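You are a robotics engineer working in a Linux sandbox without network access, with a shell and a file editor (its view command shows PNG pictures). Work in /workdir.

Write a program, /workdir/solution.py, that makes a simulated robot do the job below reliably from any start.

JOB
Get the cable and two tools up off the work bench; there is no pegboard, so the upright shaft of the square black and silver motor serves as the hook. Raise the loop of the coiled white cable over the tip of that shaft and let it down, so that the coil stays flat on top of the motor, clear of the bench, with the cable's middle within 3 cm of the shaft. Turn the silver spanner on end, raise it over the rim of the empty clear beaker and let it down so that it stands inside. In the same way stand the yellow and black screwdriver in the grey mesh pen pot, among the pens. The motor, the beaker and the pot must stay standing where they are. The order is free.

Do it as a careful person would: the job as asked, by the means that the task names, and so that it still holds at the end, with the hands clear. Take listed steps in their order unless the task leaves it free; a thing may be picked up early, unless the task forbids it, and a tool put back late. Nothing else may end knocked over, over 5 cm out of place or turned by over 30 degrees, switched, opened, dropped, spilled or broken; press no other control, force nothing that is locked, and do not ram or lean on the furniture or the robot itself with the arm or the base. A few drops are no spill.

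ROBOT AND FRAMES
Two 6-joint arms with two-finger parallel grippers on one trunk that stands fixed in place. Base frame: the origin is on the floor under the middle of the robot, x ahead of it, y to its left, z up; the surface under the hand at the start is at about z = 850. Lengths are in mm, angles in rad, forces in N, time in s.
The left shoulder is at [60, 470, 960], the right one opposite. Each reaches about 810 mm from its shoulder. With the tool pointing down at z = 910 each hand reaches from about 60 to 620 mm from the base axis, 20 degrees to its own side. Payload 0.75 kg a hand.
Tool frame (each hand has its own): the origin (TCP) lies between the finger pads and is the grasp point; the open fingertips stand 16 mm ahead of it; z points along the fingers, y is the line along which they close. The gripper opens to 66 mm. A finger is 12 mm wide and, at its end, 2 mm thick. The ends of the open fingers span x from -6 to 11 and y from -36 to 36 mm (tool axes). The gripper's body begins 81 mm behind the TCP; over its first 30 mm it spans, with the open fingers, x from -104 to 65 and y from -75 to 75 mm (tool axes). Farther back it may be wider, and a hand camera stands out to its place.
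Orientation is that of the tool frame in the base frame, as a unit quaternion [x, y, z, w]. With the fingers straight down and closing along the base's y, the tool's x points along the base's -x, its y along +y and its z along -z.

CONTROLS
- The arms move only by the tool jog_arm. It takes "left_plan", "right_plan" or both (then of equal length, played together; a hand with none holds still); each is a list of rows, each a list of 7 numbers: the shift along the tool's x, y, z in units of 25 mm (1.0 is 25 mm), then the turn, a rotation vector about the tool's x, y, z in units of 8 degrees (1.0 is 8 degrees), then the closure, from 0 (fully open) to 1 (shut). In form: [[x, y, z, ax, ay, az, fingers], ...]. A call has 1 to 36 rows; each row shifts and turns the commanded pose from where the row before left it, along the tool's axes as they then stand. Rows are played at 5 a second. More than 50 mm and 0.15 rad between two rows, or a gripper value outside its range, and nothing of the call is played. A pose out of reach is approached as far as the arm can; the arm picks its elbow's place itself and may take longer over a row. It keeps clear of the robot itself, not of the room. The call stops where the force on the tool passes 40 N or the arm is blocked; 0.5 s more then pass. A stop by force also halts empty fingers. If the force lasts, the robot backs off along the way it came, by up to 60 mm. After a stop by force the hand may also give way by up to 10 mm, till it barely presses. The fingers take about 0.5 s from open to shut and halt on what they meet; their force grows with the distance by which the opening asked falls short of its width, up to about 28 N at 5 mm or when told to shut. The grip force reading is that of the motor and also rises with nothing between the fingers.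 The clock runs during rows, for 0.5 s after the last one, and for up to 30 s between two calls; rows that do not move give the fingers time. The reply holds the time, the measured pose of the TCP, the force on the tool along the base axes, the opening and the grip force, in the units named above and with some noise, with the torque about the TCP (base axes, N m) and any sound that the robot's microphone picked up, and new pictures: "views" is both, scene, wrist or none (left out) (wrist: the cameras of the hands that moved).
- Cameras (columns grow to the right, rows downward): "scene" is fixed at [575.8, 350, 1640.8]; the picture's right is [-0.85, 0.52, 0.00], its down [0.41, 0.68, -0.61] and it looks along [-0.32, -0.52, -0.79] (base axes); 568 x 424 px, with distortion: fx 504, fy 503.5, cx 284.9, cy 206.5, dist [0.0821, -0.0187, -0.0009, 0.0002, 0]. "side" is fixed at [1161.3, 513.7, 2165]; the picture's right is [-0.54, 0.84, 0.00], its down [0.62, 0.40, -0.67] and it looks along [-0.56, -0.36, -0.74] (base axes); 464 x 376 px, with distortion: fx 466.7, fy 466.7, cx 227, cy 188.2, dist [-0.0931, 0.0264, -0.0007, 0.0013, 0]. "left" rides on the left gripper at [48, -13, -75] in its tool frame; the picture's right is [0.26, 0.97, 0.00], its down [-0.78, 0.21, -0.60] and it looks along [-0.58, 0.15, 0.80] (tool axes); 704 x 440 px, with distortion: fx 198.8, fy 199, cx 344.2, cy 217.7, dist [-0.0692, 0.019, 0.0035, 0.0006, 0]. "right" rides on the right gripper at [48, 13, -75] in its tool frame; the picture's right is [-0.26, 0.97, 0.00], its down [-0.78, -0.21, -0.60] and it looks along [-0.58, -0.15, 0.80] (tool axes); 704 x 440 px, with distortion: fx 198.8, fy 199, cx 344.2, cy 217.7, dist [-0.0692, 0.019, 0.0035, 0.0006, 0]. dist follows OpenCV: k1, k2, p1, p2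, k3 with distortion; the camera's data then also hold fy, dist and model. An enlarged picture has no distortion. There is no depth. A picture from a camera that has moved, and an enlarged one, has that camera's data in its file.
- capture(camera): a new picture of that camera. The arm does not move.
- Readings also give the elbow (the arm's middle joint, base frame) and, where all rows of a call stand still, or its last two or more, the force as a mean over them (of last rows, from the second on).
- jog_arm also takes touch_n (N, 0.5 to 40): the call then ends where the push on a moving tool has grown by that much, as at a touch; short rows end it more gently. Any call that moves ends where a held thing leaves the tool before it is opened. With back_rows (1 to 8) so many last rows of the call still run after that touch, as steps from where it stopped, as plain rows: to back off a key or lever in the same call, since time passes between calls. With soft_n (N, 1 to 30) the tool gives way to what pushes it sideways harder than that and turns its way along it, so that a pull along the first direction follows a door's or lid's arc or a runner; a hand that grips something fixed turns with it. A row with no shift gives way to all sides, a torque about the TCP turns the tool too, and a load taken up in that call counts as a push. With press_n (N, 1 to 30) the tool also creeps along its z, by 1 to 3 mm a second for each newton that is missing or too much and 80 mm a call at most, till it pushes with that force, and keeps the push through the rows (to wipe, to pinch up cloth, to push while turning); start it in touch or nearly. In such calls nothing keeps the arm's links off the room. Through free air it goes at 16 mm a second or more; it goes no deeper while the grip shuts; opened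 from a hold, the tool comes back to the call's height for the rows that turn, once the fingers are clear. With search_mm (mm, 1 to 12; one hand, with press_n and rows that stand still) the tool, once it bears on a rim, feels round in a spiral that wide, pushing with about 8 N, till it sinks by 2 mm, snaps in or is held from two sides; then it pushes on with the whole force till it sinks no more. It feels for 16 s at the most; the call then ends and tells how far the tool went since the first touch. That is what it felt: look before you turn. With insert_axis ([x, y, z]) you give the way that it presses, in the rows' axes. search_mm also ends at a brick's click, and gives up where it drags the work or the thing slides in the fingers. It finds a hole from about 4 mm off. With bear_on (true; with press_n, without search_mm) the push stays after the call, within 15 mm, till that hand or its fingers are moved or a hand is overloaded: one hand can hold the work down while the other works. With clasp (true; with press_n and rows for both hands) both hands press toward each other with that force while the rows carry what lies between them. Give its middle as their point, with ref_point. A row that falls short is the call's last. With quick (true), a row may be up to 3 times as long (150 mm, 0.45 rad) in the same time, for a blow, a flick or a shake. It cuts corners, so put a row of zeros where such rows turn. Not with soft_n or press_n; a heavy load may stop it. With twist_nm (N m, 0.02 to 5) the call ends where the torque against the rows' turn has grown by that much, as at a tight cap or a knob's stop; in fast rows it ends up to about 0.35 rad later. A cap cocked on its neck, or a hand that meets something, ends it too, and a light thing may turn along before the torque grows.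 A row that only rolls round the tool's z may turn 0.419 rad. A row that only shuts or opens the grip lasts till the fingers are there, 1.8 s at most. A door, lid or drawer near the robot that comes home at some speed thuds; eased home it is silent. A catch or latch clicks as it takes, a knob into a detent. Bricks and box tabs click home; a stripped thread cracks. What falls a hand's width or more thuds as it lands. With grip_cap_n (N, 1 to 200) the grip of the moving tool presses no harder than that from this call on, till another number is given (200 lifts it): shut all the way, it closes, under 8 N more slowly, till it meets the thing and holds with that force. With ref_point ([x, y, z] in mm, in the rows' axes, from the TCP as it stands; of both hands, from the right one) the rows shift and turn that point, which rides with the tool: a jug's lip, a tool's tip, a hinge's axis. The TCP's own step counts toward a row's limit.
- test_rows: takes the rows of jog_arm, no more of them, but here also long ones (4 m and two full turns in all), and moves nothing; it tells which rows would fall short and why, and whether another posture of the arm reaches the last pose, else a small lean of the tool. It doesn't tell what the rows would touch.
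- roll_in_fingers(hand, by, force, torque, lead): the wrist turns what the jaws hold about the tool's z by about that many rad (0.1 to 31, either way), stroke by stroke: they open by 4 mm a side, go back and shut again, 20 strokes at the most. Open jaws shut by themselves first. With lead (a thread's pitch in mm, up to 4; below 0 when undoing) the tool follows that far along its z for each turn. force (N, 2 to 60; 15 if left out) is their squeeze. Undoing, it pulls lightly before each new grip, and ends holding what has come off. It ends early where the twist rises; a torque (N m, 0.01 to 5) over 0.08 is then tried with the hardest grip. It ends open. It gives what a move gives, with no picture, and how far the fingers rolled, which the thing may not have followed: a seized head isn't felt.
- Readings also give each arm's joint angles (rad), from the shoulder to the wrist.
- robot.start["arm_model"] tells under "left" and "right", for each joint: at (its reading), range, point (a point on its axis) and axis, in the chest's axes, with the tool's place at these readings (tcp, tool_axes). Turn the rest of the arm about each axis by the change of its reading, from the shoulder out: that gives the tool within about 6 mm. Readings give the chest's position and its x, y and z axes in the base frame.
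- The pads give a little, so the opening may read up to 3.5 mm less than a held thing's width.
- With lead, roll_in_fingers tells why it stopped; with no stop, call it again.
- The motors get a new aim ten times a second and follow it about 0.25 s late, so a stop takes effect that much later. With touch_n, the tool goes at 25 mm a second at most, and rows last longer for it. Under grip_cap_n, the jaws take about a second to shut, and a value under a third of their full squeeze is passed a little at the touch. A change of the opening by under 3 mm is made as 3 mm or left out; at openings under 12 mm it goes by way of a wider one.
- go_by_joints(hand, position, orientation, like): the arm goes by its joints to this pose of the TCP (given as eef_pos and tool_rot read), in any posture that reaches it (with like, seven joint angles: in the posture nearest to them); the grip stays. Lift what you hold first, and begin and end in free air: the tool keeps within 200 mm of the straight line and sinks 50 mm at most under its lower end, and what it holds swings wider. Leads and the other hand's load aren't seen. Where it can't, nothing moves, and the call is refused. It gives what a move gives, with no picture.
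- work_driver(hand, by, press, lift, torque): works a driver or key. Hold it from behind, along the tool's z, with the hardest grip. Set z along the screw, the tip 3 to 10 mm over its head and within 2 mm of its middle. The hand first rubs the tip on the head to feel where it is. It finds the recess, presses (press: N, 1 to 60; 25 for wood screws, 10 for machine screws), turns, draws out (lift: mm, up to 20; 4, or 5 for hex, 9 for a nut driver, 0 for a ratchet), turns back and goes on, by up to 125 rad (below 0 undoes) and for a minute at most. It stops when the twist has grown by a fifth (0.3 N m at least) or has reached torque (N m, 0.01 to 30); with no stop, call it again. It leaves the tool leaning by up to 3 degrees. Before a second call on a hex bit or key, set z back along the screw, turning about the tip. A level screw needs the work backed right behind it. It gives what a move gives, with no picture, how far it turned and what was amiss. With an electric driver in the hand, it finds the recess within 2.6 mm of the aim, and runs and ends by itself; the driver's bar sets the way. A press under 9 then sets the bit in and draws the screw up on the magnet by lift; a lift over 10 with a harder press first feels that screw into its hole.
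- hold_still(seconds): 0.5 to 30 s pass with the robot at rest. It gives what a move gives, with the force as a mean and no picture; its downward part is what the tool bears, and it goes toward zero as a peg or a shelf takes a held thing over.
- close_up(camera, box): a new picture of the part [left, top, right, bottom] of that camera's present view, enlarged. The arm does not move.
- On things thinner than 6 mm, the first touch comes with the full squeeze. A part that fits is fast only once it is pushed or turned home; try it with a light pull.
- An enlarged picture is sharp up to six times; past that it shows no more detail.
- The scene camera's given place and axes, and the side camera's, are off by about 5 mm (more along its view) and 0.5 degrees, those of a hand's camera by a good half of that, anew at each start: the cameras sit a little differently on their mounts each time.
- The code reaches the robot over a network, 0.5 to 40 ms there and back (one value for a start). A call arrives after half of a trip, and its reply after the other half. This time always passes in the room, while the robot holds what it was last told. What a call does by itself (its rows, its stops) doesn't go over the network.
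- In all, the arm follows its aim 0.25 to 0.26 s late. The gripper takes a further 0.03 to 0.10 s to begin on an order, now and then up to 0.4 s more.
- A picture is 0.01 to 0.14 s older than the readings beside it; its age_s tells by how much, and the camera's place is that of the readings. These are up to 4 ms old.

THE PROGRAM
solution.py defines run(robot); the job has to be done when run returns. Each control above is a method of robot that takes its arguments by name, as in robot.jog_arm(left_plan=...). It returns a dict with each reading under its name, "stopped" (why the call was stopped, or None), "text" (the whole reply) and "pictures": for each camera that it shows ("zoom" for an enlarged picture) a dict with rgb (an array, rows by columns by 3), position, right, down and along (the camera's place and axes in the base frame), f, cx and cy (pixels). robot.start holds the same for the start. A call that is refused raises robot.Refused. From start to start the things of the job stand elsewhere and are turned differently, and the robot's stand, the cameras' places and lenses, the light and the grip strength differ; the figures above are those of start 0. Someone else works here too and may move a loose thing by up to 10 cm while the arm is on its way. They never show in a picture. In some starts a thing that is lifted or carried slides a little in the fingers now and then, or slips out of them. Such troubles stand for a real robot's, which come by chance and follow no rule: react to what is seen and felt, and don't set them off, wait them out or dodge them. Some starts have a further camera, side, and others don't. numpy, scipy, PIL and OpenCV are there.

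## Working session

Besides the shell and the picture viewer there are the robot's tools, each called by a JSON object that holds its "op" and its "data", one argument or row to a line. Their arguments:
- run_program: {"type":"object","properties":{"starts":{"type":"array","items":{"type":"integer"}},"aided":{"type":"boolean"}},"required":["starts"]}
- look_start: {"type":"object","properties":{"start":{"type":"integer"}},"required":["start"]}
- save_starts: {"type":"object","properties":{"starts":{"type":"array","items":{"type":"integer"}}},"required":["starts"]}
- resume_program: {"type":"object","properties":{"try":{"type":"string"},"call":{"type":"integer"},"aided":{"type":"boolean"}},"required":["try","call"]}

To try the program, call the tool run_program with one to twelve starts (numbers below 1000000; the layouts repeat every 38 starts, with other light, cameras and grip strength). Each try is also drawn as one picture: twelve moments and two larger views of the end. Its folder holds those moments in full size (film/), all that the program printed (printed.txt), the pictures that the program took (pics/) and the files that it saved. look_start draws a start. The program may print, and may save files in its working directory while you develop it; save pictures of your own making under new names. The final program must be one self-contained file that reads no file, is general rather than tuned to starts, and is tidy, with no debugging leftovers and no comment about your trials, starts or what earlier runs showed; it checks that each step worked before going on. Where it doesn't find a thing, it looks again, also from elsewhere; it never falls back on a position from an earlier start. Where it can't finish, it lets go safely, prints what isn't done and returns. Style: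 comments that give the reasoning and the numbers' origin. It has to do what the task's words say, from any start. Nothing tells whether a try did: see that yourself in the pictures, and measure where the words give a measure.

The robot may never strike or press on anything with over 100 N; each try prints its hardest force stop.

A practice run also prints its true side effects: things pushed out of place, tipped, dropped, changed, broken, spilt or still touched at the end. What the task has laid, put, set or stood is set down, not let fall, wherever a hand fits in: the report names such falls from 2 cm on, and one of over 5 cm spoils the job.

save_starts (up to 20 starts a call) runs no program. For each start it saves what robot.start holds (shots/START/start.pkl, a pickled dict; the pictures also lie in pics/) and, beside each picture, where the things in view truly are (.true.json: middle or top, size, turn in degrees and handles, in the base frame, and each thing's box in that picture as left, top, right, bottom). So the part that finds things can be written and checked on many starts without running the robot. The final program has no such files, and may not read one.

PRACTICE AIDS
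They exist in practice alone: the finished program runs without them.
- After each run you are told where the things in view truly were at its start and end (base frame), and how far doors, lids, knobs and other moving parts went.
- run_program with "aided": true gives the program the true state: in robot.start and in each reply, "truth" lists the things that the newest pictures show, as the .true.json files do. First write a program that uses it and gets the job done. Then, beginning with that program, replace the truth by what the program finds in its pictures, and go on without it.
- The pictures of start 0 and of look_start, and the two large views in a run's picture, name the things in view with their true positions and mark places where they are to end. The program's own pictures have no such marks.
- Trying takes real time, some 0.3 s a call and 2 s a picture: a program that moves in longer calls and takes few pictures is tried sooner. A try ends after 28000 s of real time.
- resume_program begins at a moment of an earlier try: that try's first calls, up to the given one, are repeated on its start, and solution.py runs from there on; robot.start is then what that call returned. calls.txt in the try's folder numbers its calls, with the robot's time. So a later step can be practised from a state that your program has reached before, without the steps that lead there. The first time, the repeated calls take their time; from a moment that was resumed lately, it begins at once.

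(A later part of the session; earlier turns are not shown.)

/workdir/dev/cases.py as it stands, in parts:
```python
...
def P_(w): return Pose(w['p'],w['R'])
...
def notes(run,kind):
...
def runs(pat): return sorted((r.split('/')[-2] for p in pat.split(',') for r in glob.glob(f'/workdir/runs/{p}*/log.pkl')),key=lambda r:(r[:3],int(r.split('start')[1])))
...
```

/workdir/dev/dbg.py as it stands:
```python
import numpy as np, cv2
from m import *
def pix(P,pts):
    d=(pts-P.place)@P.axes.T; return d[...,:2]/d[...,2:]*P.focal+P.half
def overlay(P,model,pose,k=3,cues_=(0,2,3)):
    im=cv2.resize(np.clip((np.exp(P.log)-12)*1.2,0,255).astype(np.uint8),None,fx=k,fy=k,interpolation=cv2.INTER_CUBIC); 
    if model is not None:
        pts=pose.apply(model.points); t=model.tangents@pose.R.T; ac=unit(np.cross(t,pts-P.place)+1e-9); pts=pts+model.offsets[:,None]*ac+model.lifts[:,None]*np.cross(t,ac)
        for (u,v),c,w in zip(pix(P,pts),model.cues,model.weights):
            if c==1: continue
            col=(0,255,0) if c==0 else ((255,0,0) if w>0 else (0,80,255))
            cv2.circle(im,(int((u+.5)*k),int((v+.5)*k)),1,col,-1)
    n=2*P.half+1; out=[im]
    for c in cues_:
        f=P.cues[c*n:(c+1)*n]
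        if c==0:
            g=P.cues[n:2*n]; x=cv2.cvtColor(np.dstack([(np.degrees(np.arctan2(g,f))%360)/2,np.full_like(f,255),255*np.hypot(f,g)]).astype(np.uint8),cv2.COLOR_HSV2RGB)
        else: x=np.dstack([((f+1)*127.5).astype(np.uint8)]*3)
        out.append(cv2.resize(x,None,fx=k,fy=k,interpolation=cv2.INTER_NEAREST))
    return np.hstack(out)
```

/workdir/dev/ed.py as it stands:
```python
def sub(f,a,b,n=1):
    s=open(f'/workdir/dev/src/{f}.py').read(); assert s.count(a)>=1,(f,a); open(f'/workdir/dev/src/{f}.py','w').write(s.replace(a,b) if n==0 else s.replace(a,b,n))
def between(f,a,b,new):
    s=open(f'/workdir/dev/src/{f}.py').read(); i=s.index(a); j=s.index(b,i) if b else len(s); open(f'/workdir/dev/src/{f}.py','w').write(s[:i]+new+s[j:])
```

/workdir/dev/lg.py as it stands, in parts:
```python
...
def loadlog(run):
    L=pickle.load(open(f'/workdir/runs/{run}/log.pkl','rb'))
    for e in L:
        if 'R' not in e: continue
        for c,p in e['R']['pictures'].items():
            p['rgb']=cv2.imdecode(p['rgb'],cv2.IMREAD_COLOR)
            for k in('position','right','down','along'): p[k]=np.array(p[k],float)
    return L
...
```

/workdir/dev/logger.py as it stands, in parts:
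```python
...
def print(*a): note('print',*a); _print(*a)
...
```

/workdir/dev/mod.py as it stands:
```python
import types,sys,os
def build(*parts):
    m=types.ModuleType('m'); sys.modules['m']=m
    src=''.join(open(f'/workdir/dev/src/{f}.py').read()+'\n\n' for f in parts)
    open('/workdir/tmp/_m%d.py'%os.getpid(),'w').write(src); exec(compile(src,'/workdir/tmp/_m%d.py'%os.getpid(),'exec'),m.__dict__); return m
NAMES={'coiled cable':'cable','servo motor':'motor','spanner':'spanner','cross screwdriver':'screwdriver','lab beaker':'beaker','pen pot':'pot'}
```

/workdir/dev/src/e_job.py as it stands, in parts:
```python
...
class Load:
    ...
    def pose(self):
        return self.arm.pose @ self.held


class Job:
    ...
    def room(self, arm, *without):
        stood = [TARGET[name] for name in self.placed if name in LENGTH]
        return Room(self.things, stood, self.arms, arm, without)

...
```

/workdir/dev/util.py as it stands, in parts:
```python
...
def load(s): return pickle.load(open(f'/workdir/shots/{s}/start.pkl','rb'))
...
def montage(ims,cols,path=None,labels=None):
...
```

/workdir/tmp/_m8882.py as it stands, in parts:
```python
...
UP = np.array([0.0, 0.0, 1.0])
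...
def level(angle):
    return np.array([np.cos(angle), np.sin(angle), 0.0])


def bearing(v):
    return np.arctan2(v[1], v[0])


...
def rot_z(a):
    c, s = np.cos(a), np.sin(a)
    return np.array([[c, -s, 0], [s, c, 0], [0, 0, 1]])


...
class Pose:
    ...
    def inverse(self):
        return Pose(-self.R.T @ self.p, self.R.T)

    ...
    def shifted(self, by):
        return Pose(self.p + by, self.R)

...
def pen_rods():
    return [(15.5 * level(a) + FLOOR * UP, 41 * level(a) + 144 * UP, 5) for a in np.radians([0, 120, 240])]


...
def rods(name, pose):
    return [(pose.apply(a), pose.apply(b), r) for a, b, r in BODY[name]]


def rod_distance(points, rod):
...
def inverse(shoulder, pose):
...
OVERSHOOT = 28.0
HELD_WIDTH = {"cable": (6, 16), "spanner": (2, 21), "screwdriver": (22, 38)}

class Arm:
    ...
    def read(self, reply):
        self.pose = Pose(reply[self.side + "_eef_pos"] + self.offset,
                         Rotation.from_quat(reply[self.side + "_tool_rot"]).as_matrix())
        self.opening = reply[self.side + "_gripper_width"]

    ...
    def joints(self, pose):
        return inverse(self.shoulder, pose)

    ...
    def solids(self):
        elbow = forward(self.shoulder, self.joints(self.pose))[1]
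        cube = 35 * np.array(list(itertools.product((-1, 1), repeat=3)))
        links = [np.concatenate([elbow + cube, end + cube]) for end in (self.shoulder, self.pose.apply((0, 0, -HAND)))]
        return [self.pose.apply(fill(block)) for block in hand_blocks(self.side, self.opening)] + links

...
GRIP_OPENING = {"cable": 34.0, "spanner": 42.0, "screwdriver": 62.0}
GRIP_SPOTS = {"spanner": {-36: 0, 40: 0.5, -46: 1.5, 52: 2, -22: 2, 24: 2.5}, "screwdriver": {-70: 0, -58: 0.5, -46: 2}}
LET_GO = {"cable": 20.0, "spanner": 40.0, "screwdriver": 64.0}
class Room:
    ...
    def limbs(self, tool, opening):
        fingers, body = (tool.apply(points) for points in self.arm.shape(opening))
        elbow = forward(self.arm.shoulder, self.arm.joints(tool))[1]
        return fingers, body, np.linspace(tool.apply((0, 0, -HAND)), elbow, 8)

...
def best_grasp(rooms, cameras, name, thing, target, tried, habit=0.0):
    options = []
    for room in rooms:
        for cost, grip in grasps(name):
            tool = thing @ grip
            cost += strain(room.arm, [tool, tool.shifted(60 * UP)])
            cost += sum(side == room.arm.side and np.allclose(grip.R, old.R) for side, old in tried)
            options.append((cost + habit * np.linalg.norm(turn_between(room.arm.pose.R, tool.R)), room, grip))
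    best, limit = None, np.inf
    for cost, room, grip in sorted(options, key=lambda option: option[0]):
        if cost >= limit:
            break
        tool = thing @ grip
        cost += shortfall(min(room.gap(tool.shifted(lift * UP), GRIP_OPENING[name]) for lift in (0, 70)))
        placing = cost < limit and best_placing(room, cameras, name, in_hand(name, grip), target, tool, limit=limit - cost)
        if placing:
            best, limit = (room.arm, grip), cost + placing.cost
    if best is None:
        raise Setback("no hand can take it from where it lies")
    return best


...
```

```bash
cd /workdir/dev; python rel5.py 020_start22,020_start18,020_start32,020_start5,020_start12,020_start34 | cut -c1-150
```

```text
020_start12 views 1 lowerings 1 short 16
    hand 92
    95   c1.0 tip( -5 -10 136) lean( 22   4) pot( 0  0) (  7  27 t10) ( 20 -20 t11) (-27  -7 t10)
    99 P c1.0 tip(-24 -11  69) lean( 19   2) pot( 0  0) (  7  27 t10) ( 20 -20 t11) (-27  -7 t10)
    100   c1.0 tip(-23 -10  67) lean( 22   3) pot(-3 -1) (  8  27 t10) ( 19 -20 t11) (-28  -6 t9)
    101 P c1.0 tip(-27  -9  22) lean( 22   3) pot(-3 -1) (  8  27 t10) ( 19 -20 t11) (-31  -7 t3)
    102 P c1.0 tip(-29  -8   5) lean( 21   3) pot(-3 -1) (  7  27 t11) ( 19 -20 t11) (-32  -5 t0)
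    105   c0.0 tip(-28   2   5) lean( 26  -6) pot(-4 -1) (  8  27 t11) ( 20 -19 t12) (-31  -7 t0)
    106   c0.0 tip(-33  17   7) lean( 31 -15) pot(-4 -1) (  8  27 t11) ( 20 -19 t13) (-31  -7 t0)
020_start18 views 1 lowerings 1 short -0
    hand 92
    99   c1.0 tip(  9   5 152) lean( 20  -2) pot( 0  0) (  6  27 t10) ( 20 -19 t10) (-27  -8 t11)
    102 P c1.0 tip(-12   9  63) lean( 21  -3) pot( 0  0) (  6  27 t10) ( 20 -19 t10) (-27  -8 t11)
    103 P c1.0 tip(-24   9  13) lean( 20  -2) pot( 0  0) (  6  27 t10) ( 20 -19 t10) (-27  -8 t11)
    104 P c1.0 tip(-27  12   4) lean( 21  -3) pot( 0  0) (  6  27 t10) ( 20 -19 t10) (-27  -8 t11)
    107   c0.0 tip(-27  47  15) lean( 31 -33) pot( 0  0) (  6  27 t10) (  7 -19 t23) (-27  -8 t11)
020_start22 views 1 lowerings 1 short 8
    hand 89
    153   c1.0 tip(  8  -2 135) lean( 18  -1) pot( 0  0) (  5 -20 t22) (  8  27 t10) ( 19 -20 t10)
    156 P c1.0 tip( -8   9  85) lean( 22  -4) pot( 0  0) (  5 -20 t22) (  8  27 t10) ( 19 -20 t10)
    157 P c1.0 tip(-16  10  45) lean( 22  -4) pot( 0  0) (  5 -20 t22) (  8  27 t10) ( 19 -20 t10)
    158 P c1.0 tip(-24  12   8) lean( 22  -4) pot( 0  0) (  5 -20 t22) (  8  27 t10) ( 19 -20 t10)
    159 P c1.0 tip(-27  14   5) lean( 23  -5) pot( 0  0) (  5 -20 t22) (  8  27 t10) ( 19 -20 t10)
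    160 P c1.0 tip(-26  14   5) lean( 22  -5) pot( 0  0) (  4 -20 t22) (  8  27 t10) ( 19 -20 t10)
    162   c0.0 tip(-32  24   6) lean( 30 -15) pot( 0  0) (  0 -16 t30) (  8  27 t10) ( 19 -20 t10)
020_start32 views 1 lowerings 1 short 2
    hand 91
    100   c1.0 tip( 12   1 151) lean( 20  -1) pot( 0  0) (  7  27 t10) ( 20 -19 t11) (-27  -8 t10)
    107 P c1.0 tip( -2   6  91) lean( 19  -3) pot( 0  0) (  7  27 t10) ( 20 -19 t11) (-27  -8 t10)
    108 P c1.0 tip( -4   6  71) lean( 19  -3) pot( 0  0) (  7  27 t10) ( 20 -19 t11) (-27  -8 t10)
    109 P c1.0 tip( -9   7  54) lean( 19  -3) pot( 0  0) (  7  27 t10) ( 20 -19 t11) (-27  -8 t10)
    110 P c1.0 tip(-13   9  27) lean( 19  -3) pot( 0  0) (  7  27 t10) ( 20 -19 t11) (-27  -8 t10)
    111 P c1.0 tip(-18  13   4) lean( 19  -4) pot( 0  0) (  7  27 t10) ( 20 -19 t11) (-27  -8 t10)
    114   c0.0 tip(-29  13   3) lean( 28  -5) pot( 0  0) (  3 -22 t21) (  7  27 t11) ( 18 -20 t10)
    115   c0.0 tip(-29  13   3) lean( 28  -5) pot( 0  0) (  6 -21 t21) (  7  27 t11) ( 20 -19 t11)
020_start34 views 1 lowerings 1 short 9
    hand -80
    103   c1.0 tip(  3  19 142) lean( 17  -0) pot( 0  0) (  1  28 t10) ( 23 -15 t10) (-26 -13 t11)
    108 P c1.0 tip(-13  18  85) lean( 19   0) pot( 0  0) (  1  28 t10) ( 23 -15 t10) (-26 -13 t11)
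    109 P c1.0 tip(-23  17  35) lean( 19   0) pot( 0  0) (  1  28 t10) ( 23 -15 t10) (-26 -13 t11)
    110 P c1.0 tip(-31  16   4) lean( 19   0) pot( 0  0) (  1  28 t10) ( 23 -15 t10) (-26 -13 t11)
    113   c0.0 tip(-33  17   6) lean( 26  -0) pot( 0  0) (  1  28 t10) ( 23 -15 t10) (-26 -13 t11)
    114   c0.0 tip(-36  25   7) lean( 30  -8) pot( 0  0) (  1  28 t10) ( 23 -15 t10) (-26 -13 t11)
    116   c0.0 tip(-36  25   7) lean( 30  -8) pot( 0  0) (  1  28 t10) (-26 -13 t11)
020_start5 views 1 lowerings 1 short 1
    hand -69
    148   c1.0 tip(  7  15 161) lean( 18   1) pot( 0  0) (  2  28 t10) ( 23 -15 t10) (-25 -13 t11)
    150 P c1.0 tip( -9  14  84) lean( 19   0) pot( 0  0) (  2  28 t10) ( 23 -15 t10) (-25 -13 t11)
    151 P c1.0 tip(-16  13  45) lean( 19   0) pot( 0  0) (  2  28 t10) ( 23 -15 t10) (-25 -13 t11)
    152 P c1.0 tip(-23  11   6) lean( 19   0) pot( 0  0) (  2  28 t10) ( 23 -15 t10) (-25 -13 t11)
    153 P c1.0 tip(-22  12   4) lean( 19   0) pot( 0  0) (  2  28 t10) ( 23 -15 t10) (-25 -13 t11)
    156   c0.0 tip(-39   2   7) lean( 33  -4) pot( 0  0) (  0  28 t10) (-12 -18 t21) (-25 -13 t10)
```

```bash
cd /workdir/dev; cat > trace.py <<'E'
from lg import *
run,names=sys.argv[1],sys.argv[2].split(','); a,b=map(int,sys.argv[3:5]) if len(sys.argv)>3 else (0,999)
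last=None
for e in pickle.load(open(f'/workdir/runs/{run}/log.pkl','rb')):
    if 'R' not in e or not a<=e['n']<=b: continue
    s=sorted('%s %s t%d y%d'%(t['name'][-6:],np.array(t['centre']).round().astype(int),t['tilt'],t['yaw']) for t in e['R'].get('truth',[]) if any(n in t['name'] for n in names) and 'centre' in t)
    key=[x.split(' y')[0] for x in s]
    if s and key!=last: print(e['n'],e['name'],' | '.join(s)); last=key
E
python trace.py 020_start26 spanner,beaker 92 106; python trace.py 020_start22 ballpoint | awk 'NF>14' | cut -c1-170 | head -30; python lg.py 020_start22 140 156 | cut -c1-220
```

```text
92 capture beaker [ 409 -218  897] t0 y-162 | panner [ 300 -311  854] t1 y-89
93 jog_arm beaker [ 409 -218  897] t0 y-162 | panner [ 299 -311  854] t1 y-91
94 jog_arm beaker [ 409 -218  897] t0 y-162 | panner [ 292 -324  938] t35 y-87
95 jog_arm beaker [ 409 -218  897] t0 y-162 | panner [ 444 -247 1063] t110 y149
96 jog_arm beaker [ 409 -218  897] t0 y-162 | panner [ 445 -244 1059] t111 y147
98 jog_arm beaker [ 409 -218  897] t0 y-162 | panner [ 408 -238 1062] t78 y-37
100 jog_arm beaker [ 409 -218  897] t0 y-162 | panner [ 416 -240 1065] t75 y-47
101 jog_arm beaker [ 409 -218  897] t0 y-162 | panner [ 416 -239 1031] t74 y-47
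102 jog_arm beaker [ 405 -288  886] t89 y-167 | panner [ 423 -345  862] t152 y-77
103 jog_arm beaker [ 397 -290  886] t90 y-168 | panner [ 413 -347  856] t178 y-74
0 start nt pen [330  92 924] t11 y-44 | nt pen [343  45 924] t10 y-44 | nt pen [377  79 924] t10 y-45
12 jog_arm nt pen [327  72 921] t20 y-41 | nt pen [330  92 924] t11 y-44 | nt pen [377  79 924] t10 y-45
13 jog_arm nt pen [330  78 921] t22 y-39 | nt pen [331  92 924] t10 y-44 | nt pen [377  79 924] t10 y-45
143 jog_arm nt pen [330  78 921] t22 y-39 | nt pen [331  92 924] t10 y-44 | nt pen [377  79 924] t10 y-45
160 jog_arm nt pen [330  77 920] t22 y-39 | nt pen [331  92 924] t10 y-44 | nt pen [377  79 924] t10 y-45
162 jog_arm nt pen [331  92 924] t10 y-44 | nt pen [334  73 917] t30 y-45 | nt pen [377  79 924] t10 y-45
140 capture left
     # hover screwdriver 0.40 0.38 <362 318 865 az-91 el0> <362 316 865 az-91 el0> P <364 389 866 az-92 el0> 0.40  TRUE [358 333 865] -88
141 t238 l 6 P d0 c1.00 [354.7 413.5 866.1] w 30.4 F [ 1.3 -1.1  8.7] 
     # shut screwdriver 30.40 <363 391 866 az-92 el0>  TRUE [358 333 866] -87
142 t241 l 11  d130 c1.00 [351.6 413.5 983.5] w 30.4 F [  1.   -1.4 -10. ] 
143 t249 l 36  d354 c1.00 [ 357.3  150.1 1200.9] w 30.4 F [-3.5  9.8 -3.1] 
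144 t250 l 5  d24 c1.00 [ 359.2  131.8 1184.1] w 29.9 F [-3.6  9.7 -3.4] 
145 t251 l 1  d11 c1.00 [ 359.2  127.  1176.3] w 29.9 F [-3.2 10.4 -3.1] 
146 close_up scene [232, 77, 378, 292]
     # hand screwdriver 0.48 [14 -6  0] 1 [P] False <359 127 1176 az-103 el-69>  TRUE [ 354  101 1098] -101
     # sight screwdriver 0.71 0.88 1 <372 97 1109 az-90 el-70> <363 86 1106 az-92 el-67> <351 60 850 az9 el0> [P] False <373 121 1176 az-103 el-69>  TRUE [ 354  101 1098] -101
147 t253 l 2  d16 c1.00 [ 354.5  131.9 1168.9] w 29.9 F [  6.3 -14.3  -0.2] 
148 t254 l 2  d14 c1.00 [ 351.6  140.5 1179.1] w 29.9 F [  6.  -14.3   0.5] 
149 close_up scene [232, 77, 378, 292]
     # hand screwdriver 0.46 [ 4 -4  0] 1 [P] False <366 134 1179 az-104 el-72>  TRUE [ 347  118 1099] -102
     # sight screwdriver 0.67 0.88 1 <360 98 1107 az-92 el-70> <355 109 1106 az-121 el-72> <351 60 850 az9 el0> [P] False <370 130 1179 az-104 el-72>  TRUE [ 347  118 1099] -102
150 t256 l 6  d12 c1.00 [ 341.2  146.7 1193.8] w 29.9 F [ 1.7 -1.   5.1] 
151 t257 l 2  d16 c1.00 [ 342.   139.6 1179.6] w 29.9 F [ 0.9  6.1 -0.1] 
152 close_up scene [232, 77, 378, 292]
     # hand screwdriver 0.47 [-4  6  0] 1 [P] False <360 130 1180 az-80 el-67>  TRUE [ 349  112 1102] -81
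     # sight screwdriver 0.68 0.88 1 <352 108 1108 az-92 el-70> <359 99 1111 az-75 el-64> <351 60 850 az9 el0> [P] False <356 136 1180 az-80 el-67>  TRUE [ 349  112 1102] -81
153 t259 l 3  d7 c1.00 [ 347.6  132.1 1162.9] w 29.9 F [-1.5 -0.9 -9.1] 
154 t260 l 2  d17 c1.00 [ 349.   135.8 1178. ] w 29.6 F [-1.1 -1.3 -9. ] 
155 t264 l 16 P d0 c1.00 [ 350.4  132.6 1152.7] w 29.6 F [ 2.1 -0.5  5.7] 
156 t268 l 16 P d0 c1.00 [ 351.8  124.2 1110.5] w 29.6 F [ 2.5 -1.8  4.5] 
```

View /workdir/runs/020_start26/film.png

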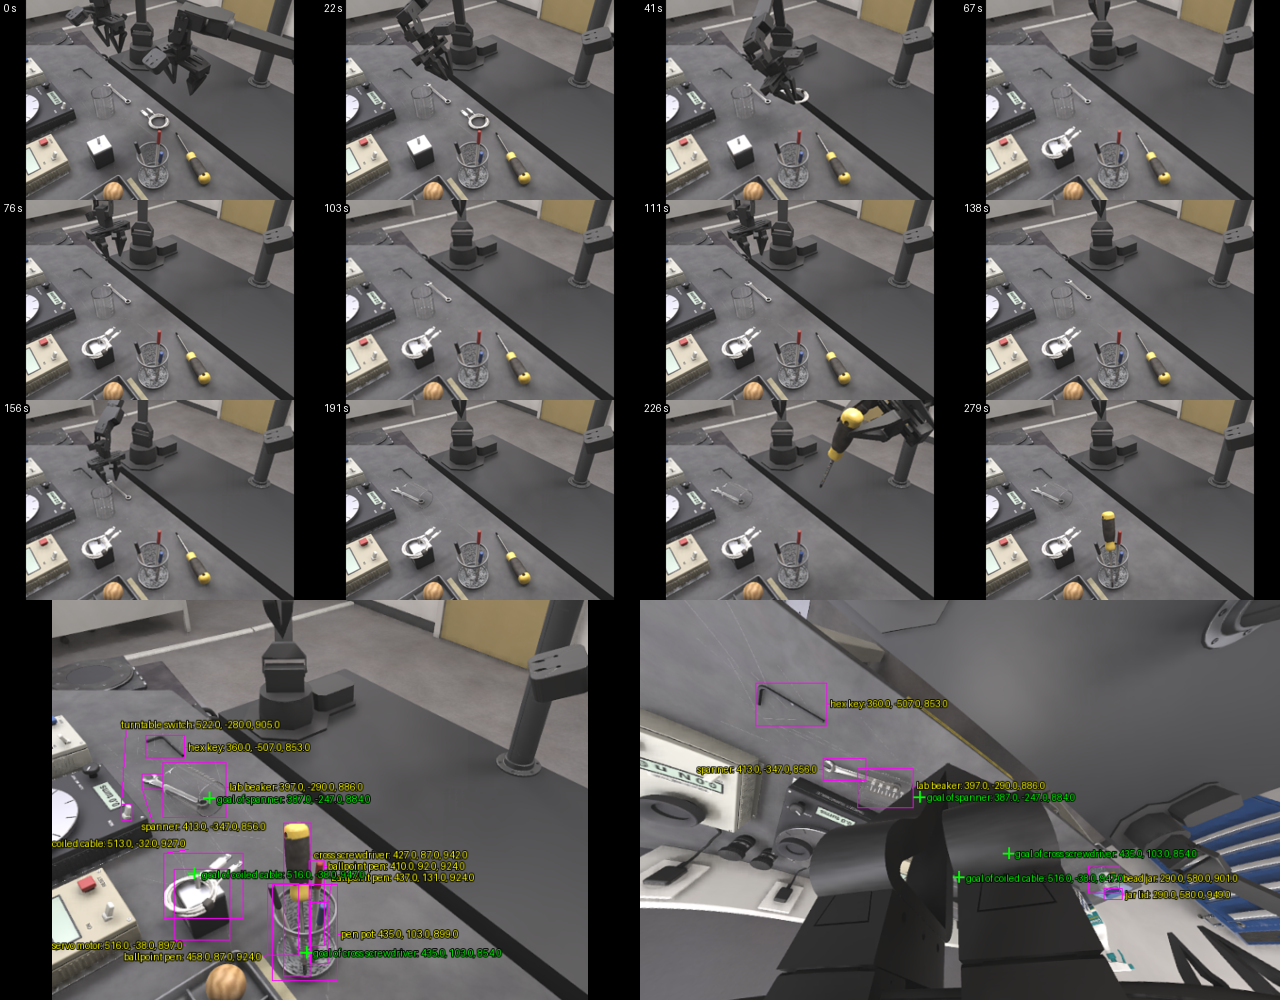

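```bash
cd /workdir/dev; cat > grips.py <<'E'
from cases import *
name=sys.argv[2]
rows=[]
for r in runs(sys.argv[1]):
    notes(r,'shut'); A=pickle.load(open(f'/workdir/tmp/notes_{r}.pkl','rb'))
    for i,c in enumerate(A):
        w=c['w']
        if w[0]=='shut' and w[1]==name:
            hv=[x for x in A[:i] if x['w'][0]=='hover'][-1]['w']; thing=Pose(hv[4]['p'],hv[5]['R']); g=thing.inverse()@P_(w[3])
            out='?'; dr=[]
            for x in A[i+1:]:
                if x['w'][0]=='print': out=x['w'][1][9:60]+' @%d'%(x['n']-c['n']); break
                if x['w'][0]=='in place': out='ok'; break
                if x['w'][0]=='sight' and not x['w'][9]:
                    t=x['T'][name]['tilt']; t=180-t if c['T'][name]['tilt']>90 else t
                    gg=P_(x['w'][10])@g.inverse(); dr.append(round(t-np.degrees(np.arccos(gg.R[2,2]))))
            lean=np.degrees(np.arcsin(g.R[0,2]))*-np.sign(g.p[0])
            rows.append((w[2],r,c['n'],round(g.p[0]),round(lean),round(g.p[2]),dr,out))
for x in sorted(rows): print(*x)
E
python grips.py 012,013,014,015,019,020 spanner | sed 's/the right arm was stopped in//; s/the left arm was stopped in//'
```

```text
11.8 014_start15 55 41 10 12 [0] ok
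11.8 014_start25 60 42 0 12 [7] ok
11.8 020_start36 68 41 0 12 []  row 11 (right hand): t @1
11.9 015_start16 66 47 10 12 [4] ok
11.9 015_start29 54 40 10 12 [1] ok
11.9 015_start35 50 40 0 12 [-1] ok
11.9 019_start9 59 38 0 12 [-2] ok
12.0 014_start0 56 39 0 12 [1] ok
12.0 014_start4 57 40 10 12 [6] ok
12.0 019_start2 108 39 0 12 [0, 0] ok
12.0 019_start8 78 38 11 12 [-2] ok
12.0 020_start18 57 38 0 12 [0] ok
12.1 015_start33 76 48 20 12 [3] ok
13.6 020_start32 51 -35 0 12 [-1, -1, -1, -2] ok
13.7 015_start20 58 -36 10 12 [-12, -12] ok
13.7 020_start36 88 -38 10 13 []  row 6 (right hand): th @1
13.7 020_start36 106 -42 20 13 [5] ok
13.8 014_start11 79 -40 10 12 [-7] ok
13.8 020_start22 106 -43 -1 12 [3] ok
13.9 015_start23 67 -35 10 12 [-3, -3] ok
14.0 014_start13 65 -38 10 13 [2] ok
14.0 014_start6 103 -44 0 12 [-2] ok
14.0 015_start17 57 -38 10 12 [3] ok
14.0 019_start1 58 -38 10 12 [3] ok
14.0 020_start5 83 -34 22 12 [3] ok
14.1 014_start31 73 -43 10 13 [-1] ok
14.1 019_start27 65 -32 10 12 [-7] ok
14.2 019_start14 61 -38 10 13 [-1] ok
14.4 015_start28 55 -39 10 12 [0] ok
14.4 020_start30 64 -37 10 12 [-1, -1] ok
14.6 020_start22 84 -44 -2 12 []  row 7 (right hand): th @1
14.7 019_start24 58 -41 0 12 [21, 20] ok
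14.8 019_start21 79 -50 31 12 [-1] ok
14.9 015_start19 58 -39 10 12 [2] ok
15.0 014_start37 77 -44 20 13 [-2] ok
15.1 020_start10 59 -46 0 12 [-1, -12, -12] ok
15.3 020_start34 53 -41 10 13 [31, 31, 31, 31] ok
15.7 014_start7 73 -46 0 12 [-1] ok
15.7 020_start12 52 -45 0 12 [0] ok
15.8 015_start33 57 -47 0 12 []  row 16 (right hand): t @2
15.8 019_start2 84 -38 10 12 []  row 11 (right hand): t @1
15.9 014_start6 78 -48 0 12 []  row 9 (right hand): th @1
16.7 015_start30 56 -44 10 13 [41, 41, 40, 41, 40, 40]  row 6 (right hand): th @35
16.8 019_start3 73 -58 31 11 [16, 16] ok
18.2 020_start26 54 -47 0 12 []  row 8 (right hand): th @1
18.5 020_start26 74 -52 0 11 []  row 9 (right hand): th @1
18.5 020_start26 93 -53 0 12 [35, 34]  row 16 (right hand): t @9
```

```bash
cd /workdir/dev; python lg.py 020_start22 0 16 | cut -c1-200; ls ../runs/020_start22/film | head -20
```

```text
0 start
1 t12 l 10  d221 c0.00 [ 192.8  298.2 1128.6] w 66.0 F [ 6.8 -8.7  6.8] 
2 t13 l 1  d4 c0.00 [ 189.2  301.  1129.7] w 66.0 F [ 6.9 -7.1  6.5] 
3 t16 r 11  d221 c0.00 [ 190.8 -297.2 1129.9] w 66.0 F [4.6 9.1 6.8] 
4 t16 r 1  d3 c0.00 [ 190.  -300.3 1130.5] w 66.0 F [5.6 6.1 4.1] 
5 capture scene
6 close_up scene [246, 222, 406, 379]
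7 t22 l 17  d274 c0.48 [ 184.3  -26.7 1027.8] w 34.1 F [ 0.2 28.  -8. ] 
8 t23 l 1  d6 c0.48 [ 185.   -27.8 1024.8] w 34.1 F [0.1 9.2 1.7] 
9 capture scene
10 capture left
     # lookout cable True <348 -52 856 az-89 el0> [[0.87 <370 -38 856 az-95 el0>] [0.80 <366 -37 856 az-90 el0>] [0.73 <376 -36 856 az-104 el0>]] P <185 -28 1025 az-159 el-38>  TRUE [348 -60 857] -90
11 t27 l 8  d176 c0.48 [356.7  -9.7 987.5] w 34.1 F [-1.5  3.3  2.3] 
12 t28 l 6  d71 c0.48 [358.2  -9.7 918.3] w 34.1 F [ 1.7 -3.5  5.7] 
13 t29 l 1  d3 c0.48 [355.2  -9.7 913. ] w 34.1 F [-6.6 23.4 -2.4] 
14 capture left
     # hover cable 0.75 0.94 <348 -52 856 az-95 el0> <332 -52 856 az-77 el0> P <332 -24 913 az-165 el-38> 0.71  TRUE [348 -60 857] -90
15 t31 l 7  d35 c0.48 [333.6 -17.3 887.2] w 34.1 F [-7.7 29.1  0. ] 
16 t35 l 16 P d0 c0.48 [333.8 -19.  870.5] w 34.3 F [ 1.2 -4.7  7.2] 
00_0s.png
01_23s.png
02_46s.png
03_66s.png
04_78s.png
05_97s.png
06_117s.png
07_149s.png
08_184s.png
09_211s.png
10_249s.png
11_295s.png
```

```bash
cd /workdir/dev; cat plantest.py; cat /tmp/pt.py
```

```text
import os; os.environ['OPENBLAS_NUM_THREADS']='1'
import time,sys,types,multiprocessing as mp
from util import *
from mod import *
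build('a_geom','b_see','c_arm','d_plan','e_job'); from m import *
def lying(x,y,z,yaw): return Pose(np.array([x,y,z],float),rot_z(yaw))
def things_of(T):
    th={}
    def P(n,z,off=0,dy=0):
        t=T[n]; y=np.radians(t['yaw']); return lying(t['centre'][0]+off*np.cos(y),t['centre'][1]+off*np.sin(y),z,y+dy)
    th['cable']=P('coiled cable',856,-21.5); th['motor']=P('servo motor',850); th['spanner']=P('spanner',854,0,np.pi); th['screwdriver']=P('cross screwdriver',865)
    if 'lab beaker' in T: th['beaker']=P('lab beaker',850,2)
    th['pot']=P('pen pot',850); pen=np.array(list(T['pens'])[0]); th['pot'].R=rot_z(bearing(pen-th['pot'].p))
    return th
View.share=lambda self,points:(cv2.remap(self.clear,self.project(points).astype(np.float32)[None],None,cv2.INTER_NEAREST)>0).mean()
ORD=[{'c':'cable','p':'spanner','s':'screwdriver'}[c] for c in sys.argv[3]]
def one(a):
    s,ncam=a
    S=load(s); J=Job(types.SimpleNamespace(start=S)); J.things=th=things_of(truth(s)); J.cameras=J.cameras[:ncam]
    eyes=[c.whole.place for c in J.cameras]; out=[]
    for a in J.arms:
        try: J.room(a).way(a.parked,OPEN)
        except Setback as e: out.append('PARK '+a.side)
        a.pose=a.aim=a.parked
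    vis=[]
    for c in J.cameras:
        V=View(S['pictures'][c.name],[x for a in J.arms for x in a.solids()])
        vis+=['%s/%s %.1f'%(n,c.name,V.share(p.apply(MODELS[n].outline))) for n,p in th.items() if V.share(p.apply(MODELS[n].outline))<.9]
    for n in ORD:
        if TARGET[n] not in th: continue
        t0=time.time(); st='grasp'
        try:
            arm,grip=best_grasp([J.room(a,n) for a in J.arms],eyes,n,th[n],th[TARGET[n]],[]); t1=time.time()-t0
            tool=th[n]@grip; held=in_hand(n,grip); room=J.room(arm,n); st='lookout'
            lk=lookout(arm,tool.R,th[n].p); st='way0'; J.room(arm).way(lk,GRIP_OPENING[n]); arm.pose=lk
            st='way1'; J.room(arm).way(raised(arm,tool.shifted(50*UP),70),GRIP_OPENING[n])
            arm.pose=top=raised(arm,tool,130); st='placing'
            pl=best_placing(room,eyes,n,held,th[TARGET[n]],arm.pose); st='way2'
            load_=load_balls(n,held); w=room.way(pl.above,20,load_,np.concatenate([load_balls(n,pivoted(n,held,d)) for d in ((0,.45,.9) if n in LENGTH else (0,))])); g=min(room.gap(p,20,load_) for p in w)
            tg=th[TARGET[n]]; sh=[]
            for pose in (pl.above,pl.down):
                arm.pose=pose; q=[]
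                for c in J.cameras:
                    V=View(S['pictures'][c.name],[x for a in J.arms for x in a.solids()])
                    q.append((V.share((pose@held).apply(MODELS[n].outline)),V.share(tg.apply(MODELS[TARGET[n]].outline))))
                sh.append('%d,%d'%tuple(9.9*np.array(max(q,key=min))))
            out.append('%s %s c%4.1f g%2d/%2d/%2d s%.2f'%(n[:2],arm.side[0],pl.cost,room.gap(tool,GRIP_OPENING[n]),g,room.gap(pl.down,LET_GO[n]),min(arm.slack(p) for p in (tool,pl.above,pl.down))))
            th[n]=pl.down@held; J.placed.add(n); arm.pose=raised(arm,pl.away,90); st='park'; J.room(arm).way(arm.parked,LET_GO[n])
        except Setback as e: out.append('%s FAIL %s %s'%(n,st,e))
        for a in J.arms: a.pose=a.parked
    return '%2d '%s+' | '.join(out)+' '+' '.join(vis)
if __name__=='__main__':
    with mp.Pool(2) as p:
        for r in p.imap(one,[(s,int(sys.argv[1])) for s in eval(sys.argv[2])]): print(r,flush=True)
import re,sys,numpy as np
for f in sys.argv[1:]:
    t=open(f).read(); print(f,[l[:3]+x for l in t.split('\n') for x in re.findall(r'\w+ FAIL \w+|PARK \w+',l)])
    for n in [n for n in('ca','sp','sc') if n+' l c' in t or n+' r c' in t]:
        A=np.array([[float(v) for v in m] for m in re.findall(n+r' \w c *([\d.]+) g *(-?\d+)/ *(-?\d+)/ *(-?\d+) s([\d.]+)',t)])
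        print('  ',n,'cost mean %.1f max %.1f'%(A[:,0].mean(),A[:,0].max()),'pick gap',np.sort(A[:,1])[:8],'way',np.sort(A[:,2])[:3],'down',np.sort(A[:,3])[:8],'slack',np.sort(A[:,4])[:4])
```

```bash
cd /workdir/dev; cat > /tmp/p1.py <<'E'
import sys; sys.path.insert(0,'/workdir/dev')
from ed import *
sub('d_plan','''{"spanner": {-36: 0, 40: 0.5, -46: 1.5, 52: 2, -22: 2, 24: 2.5}''','''{"spanner": {40: 0, -30: 0.7, 50: 1, 28: 1.5, -20: 2}''')
sub('c_arm','"spanner": (2, 21)','"spanner": (2, 15.2)')
s=open('plantest.py').read()
s=s.replace("            th[n]=pl.down@held;","""            arm.pose=arm.parked; pg=lambda T_,o:min(rod_distance(np.concatenate(room.limbs(T_,o)[:2]),(a_,b_,5)).min() for a_,b_,_ in rods('pot',th['pot'])[1:])
            out[-1]+=' pen%d/%d'%(min(pg(tool.shifted(z*UP),GRIP_OPENING[n]) for z in (0,35,70,105)),min(pg(p_,LET_GO[n]) for p_ in (pl.down,pl.above,pl.away,pl.eased)))
            th[n]=pl.down@held;""")
open('plantest.py','w').write(s)
s=open('/tmp/pt.py').read()
s+="""        B=np.array([[float(v) for v in m] for m in re.findall(n+r' \\w c[^|]*? pen(-?\\d+)/(-?\\d+)',t)]); print('      pens: pick',np.sort(B[:,0])[:10],'place',np.sort(B[:,1])[:10])
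"""
open('/workdir/dev/pt.py','w').write(s)
E
python /tmp/p1.py; time python plantest.py 2 'range(38)' cps > /tmp/f; python pt.py /tmp/f; grep -E '^(22|26| 5|34)' /tmp/f
```

```text
/tmp/f []
   ca cost mean 1.1 max 2.9 pick gap [23. 23. 24. 24. 26. 26. 28. 28.] way [21. 26. 28.] down [0. 0. 0. 0. 0. 0. 0. 0.] slack [0.2  0.22 0.28 0.31]
      pens: pick [27. 29. 30. 30. 30. 32. 32. 36. 38. 38.] place [15. 23. 24. 29. 29. 32. 42. 46. 46. 47.]
   sp cost mean 1.4 max 5.8 pick gap [ 8. 10. 14. 15. 17. 17. 17. 17.] way [33. 33. 33.] down [10. 12. 12. 14. 14. 15. 15. 15.] slack [0.24 0.28 0.36 0.37]
      pens: pick [ 93.  96. 137. 145. 148. 159. 163. 168. 169. 174.] place [ 35.  74.  82.  96. 104. 144. 156. 158. 160. 162.]
   sc cost mean 1.5 max 3.9 pick gap [ 8. 12. 12. 14. 15. 16. 17. 17.] way [24. 24. 25.] down [15. 17. 18. 18. 18. 18. 19. 19.] slack [0.27 0.29 0.32 0.32]
      pens: pick [13. 15. 21. 26. 27. 29. 29. 31. 32. 35.] place [ 3.  5.  8.  8.  9.  9.  9. 10. 11. 11.]
 5 ca r c 1.3 g30/28/ 0 s0.46 pen30/222 | sp r c 2.4 g26/33/15 s0.44 pen307/262 | sc l c 2.0 g17/25/22 s0.38 pen54/17 
22 ca r c 2.5 g24/28/ 0 s0.22 pen27/90 | sp r c 0.5 g17/39/29 s0.36 pen245/74 | sc l c 0.8 g12/34/25 s0.39 pen236/12 
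26 ca r c 1.6 g44/29/ 0 s0.49 pen107/93 | sp r c 3.9 g17/34/12 s0.49 pen341/160 | sc l c 1.0 g24/34/26 s0.61 pen50/13 
34 ca r c 0.9 g50/21/ 0 s0.42 pen134/29 | sc l c 2.2 g17/24/17 s0.36 pen278/16 
real	1m29.775s
user	2m53.990s
sys	0m0.172s
```

```bash
cd /workdir/dev; cat > hit.py <<'E'
from cases import *
import types
run=sys.argv[1]; L=pickle.load(open(f'/workdir/runs/{run}/log.pkl','rb')); S=L[0]['R']
arm=Arm(types.SimpleNamespace(start=S),sys.argv[2]); T=S['truth']
pot=np.array([t for t in T if t['name']=='pen pot' and 'centre' in t][0]['centre'],float); pot[2]=850
pens=[np.array(t['centre']) for t in T if t['name']=='ballpoint pen']
R=rods('pot',Pose(pot,rot_z(bearing(pens[0]-pot))))
for e in L:
    if 'R' in e and int(sys.argv[3])<=e['n']<=int(sys.argv[4]) and e['name']=='jog_arm':
        arm.read(e['R']); So=arm.solids()
        print(e['n'],arm.pose.p,arm.pose.R[:,2]*100,[round(min(rod_distance(s,r).min() for r in R[1:])) for s in So[:8]], np.round(arm.joints(arm.pose),2))
E
python hit.py 020_start22 left 7 16; python - <<'E'
from lg import *
L=loadlog('020_start22'); ims=[e['R']['pictures']['left']['rgb'] for e in L if e.get('n') in(10,14)]
ims.append(cv2.imread('/workdir/runs/020_start22/film/01_23s.png')[:,:,::-1]); ims.append(cv2.imread('/workdir/runs/020_start22/film/02_46s.png')[:,:,::-1])
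montage(ims,2,'../tmp/a.png')
E
```

```text
7 [ 184.3  -26.7 1027.8] [ 57.8  21.  -78.8] [150, 192, 151, 193, 222, 250, 214, 246] [-1.6  0.7  0.7  0.7  1.9 -1.8]
8 [ 185.   -27.8 1024.8] [ 58.   21.2 -78.7] [149, 191, 150, 192, 220, 249, 212, 244] [-1.6  0.7  0.7  0.7  1.9 -1.8]
11 [356.7  -9.7 987.5] [ 58.8  16.2 -79.3] [14, 40, 57, 71, 70, 88, 102, 96] [-1.2  0.7  0.8  0.7  1.5 -1.5]
12 [358.2  -9.7 918.3] [ 59.8  15.  -78.7] [5, 5, 59, 59, 17, 84, 36, 43] [-1.2  0.7  1.   0.7  1.3 -1.6]
13 [355.2  -9.7 913. ] [ 59.5  16.5 -78.7] [7, 7, 60, 60, 19, 88, 32, 43] [-1.2  0.8  1.   0.7  1.4 -1.6]
15 [333.6 -17.3 887.2] [ 52.1  33.2 -78.6] [39, 41, 71, 71, 59, 121, 26, 73] [-1.3  1.   0.7  0.6  1.6 -1.9]
16 [333.8 -19.  870.5] [ 52.7  33.  -78.3] [43, 45, 76, 76, 62, 125, 18, 77] [-1.3  1.   0.7  0.6  1.6 -1.9]
```

View /workdir/tmp/a.png

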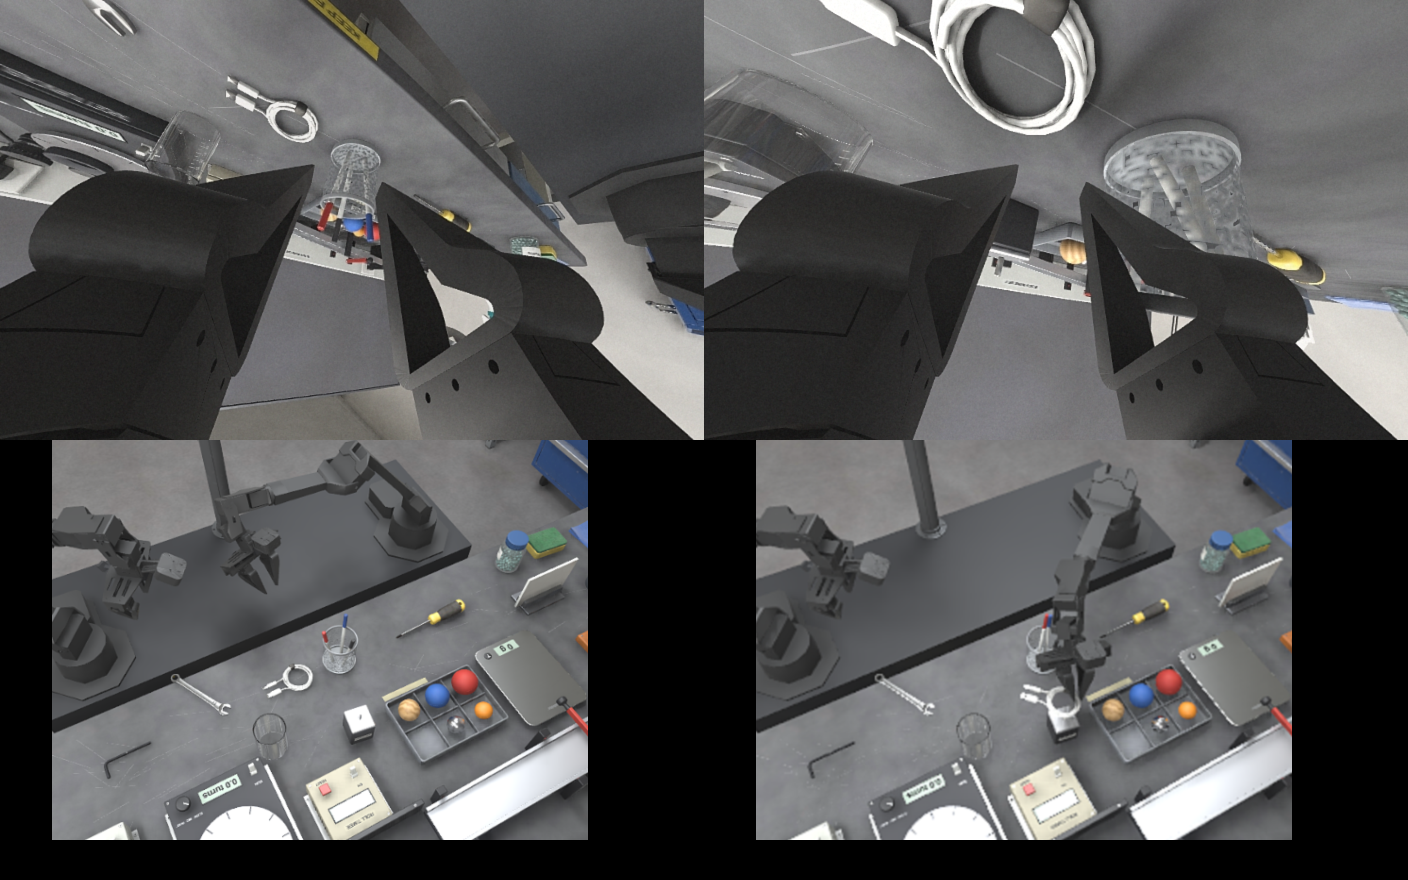

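```bash
cd /workdir/dev; cat > /tmp/p1.py <<'E'
import sys; sys.path.insert(0,'/workdir/dev')
from ed import *
sub('a_geom','41 * level(a) + 144 * UP, 5)','41 * level(a) + 144 * UP, 16)')
sub('d_plan','for lift in (0, 70)))','for lift in (0, 35, 70, 105)))')
E
python /tmp/p1.py; time python plantest.py 2 'range(38)' cps > /tmp/f2; python pt.py /tmp/f2; grep -E '^(22|26| 5|34)' /tmp/f2
```

```text
/tmp/f2 []
   ca cost mean 1.1 max 2.9 pick gap [19. 22. 22. 23. 24. 25. 26. 26.] way [10. 23. 25.] down [0. 0. 0. 0. 0. 0. 0. 0.] slack [0.2  0.21 0.28 0.31]
      pens: pick [29. 32. 36. 38. 38. 38. 40. 41. 41. 43.] place [15. 23. 27. 29. 29. 32. 35. 42. 42. 46.]
   sp cost mean 1.4 max 5.8 pick gap [ 5.  8. 14. 15. 17. 17. 17. 17.] way [33. 33. 33.] down [10. 12. 12. 14. 14. 15. 15. 15.] slack [0.24 0.28 0.36 0.37]
      pens: pick [ 93.  96. 137. 145. 148. 159. 163. 168. 169. 174.] place [ 35.  74.  82.  96. 104. 144. 156. 158. 160. 162.]
   sc cost mean 2.7 max 5.5 pick gap [ 8.  8. 11. 11. 11. 12. 12. 12.] way [16. 16. 16.] down [ 9. 10. 12. 13. 13. 14. 14. 14.] slack [0.23 0.27 0.3  0.32]
      pens: pick [21. 27. 29. 30. 32. 33. 34. 39. 41. 42.] place [ 5.  5.  7.  8.  9. 11. 12. 15. 15. 15.]
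 5 ca r c 2.0 g30/29/ 0 s0.41 pen41/210 | sp r c 2.4 g26/33/15 s0.44 pen307/262 | sc l c 2.6 g17/17/15 s0.38 pen54/16 
22 ca r c 2.7 g22/26/ 0 s0.21 pen41/81 | sp r c 0.5 g17/39/29 s0.36 pen245/74 | sc l c 3.1 g12/24/14 s0.39 pen236/12 
26 ca r c 1.6 g44/29/ 0 s0.49 pen107/93 | sp r c 3.9 g17/34/12 s0.49 pen341/160 | sc l c 2.2 g24/17/16 s0.50 pen50/17 
34 ca r c 0.9 g50/10/ 0 s0.42 pen134/29 | sc l c 2.8 g17/17/15 s0.36 pen278/16 
real	1m46.061s
user	3m22.484s
sys	0m0.241s
```

```bash
cd /workdir/dev; cat > /tmp/p1.py <<'E'
s=open('plantest.py').read()
s=s.replace("            th[n]=pl.down@held;","""            def near(poses,o,skip):
                return min((round(min(rod_distance(np.concatenate(room.limbs(T_,o)[:2]),r_).min() for r_ in rods(k,th[k])[:2 if k!='pot' else 1])),k[:2]) for k in th if k not in skip for T_ in poses)
            out[-1]+=' known%d%s/%d%s'%(*near([tool.shifted(z*UP) for z in (0,35,70)],GRIP_OPENING[n],[n]),*near([pl.down,pl.away,pl.eased],LET_GO[n],[n,'motor'] if n=='cable' else [n]))
            th[n]=pl.down@held;""")
open('plantest.py','w').write(s)
s=open('pt.py').read()
s+="""        B=re.findall(n+r' \\w c[^|]*? known(-?\\d+)(\\w\\w)/(-?\\d+)(\\w\\w)',t); print('      known: pick',*['%d%s'%x for x in sorted((int(b[0]),b[1]) for b in B)[:10]],'place',*['%d%s'%x for x in sorted((int(b[2]),b[3]) for b in B)[:10]])
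"""
open('pt.py','w').write(s)
E
python /tmp/p1.py; time python plantest.py 2 'range(38)' cps > /tmp/f2; python pt.py /tmp/f2
```

```text
/tmp/f2 []
   ca cost mean 1.1 max 2.9 pick gap [19. 22. 22. 23. 24. 25. 26. 26.] way [10. 23. 25.] down [0. 0. 0. 0. 0. 0. 0. 0.] slack [0.2  0.21 0.28 0.31]
      pens: pick [29. 32. 36. 38. 38. 38. 40. 41. 41. 43.] place [15. 23. 27. 29. 29. 32. 35. 42. 42. 46.]
      known: pick 23be 23mo 24be 27po 27sp 29sp 30po 31po 32sc 34mo place 16be 19be 20po 29be 30po 32po 33be 39be 39po 47be
   sp cost mean 1.4 max 5.8 pick gap [ 5.  8. 14. 15. 17. 17. 17. 17.] way [33. 33. 33.] down [10. 12. 12. 14. 14. 15. 15. 15.] slack [0.24 0.28 0.36 0.37]
      pens: pick [ 93.  96. 137. 145. 148. 159. 163. 168. 169. 174.] place [ 35.  74.  82.  96. 104. 144. 156. 158. 160. 162.]
      known: pick 12ca 13ca 15be 15mo 17be 18be 20be 21be 21be 22be place 10be 12be 12be 16be 16be 16be 16be 16be 16be 17be
   sc cost mean 2.7 max 5.5 pick gap [ 8.  8. 11. 11. 11. 12. 12. 12.] way [16. 16. 16.] down [ 9. 10. 12. 13. 13. 14. 14. 14.] slack [0.23 0.27 0.3  0.32]
      pens: pick [21. 27. 29. 30. 32. 33. 34. 39. 41. 42.] place [ 5.  5.  7.  8.  9. 11. 12. 15. 15. 15.]
      known: pick 18po 24po 25po 28po 30po 30po 37po 39po 40po 43po place 15po 16ca 16po 29po 32po 33po 33po 35ca 37ca 45mo
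real	1m39.150s
user	3m11.589s
sys	0m0.180s
```

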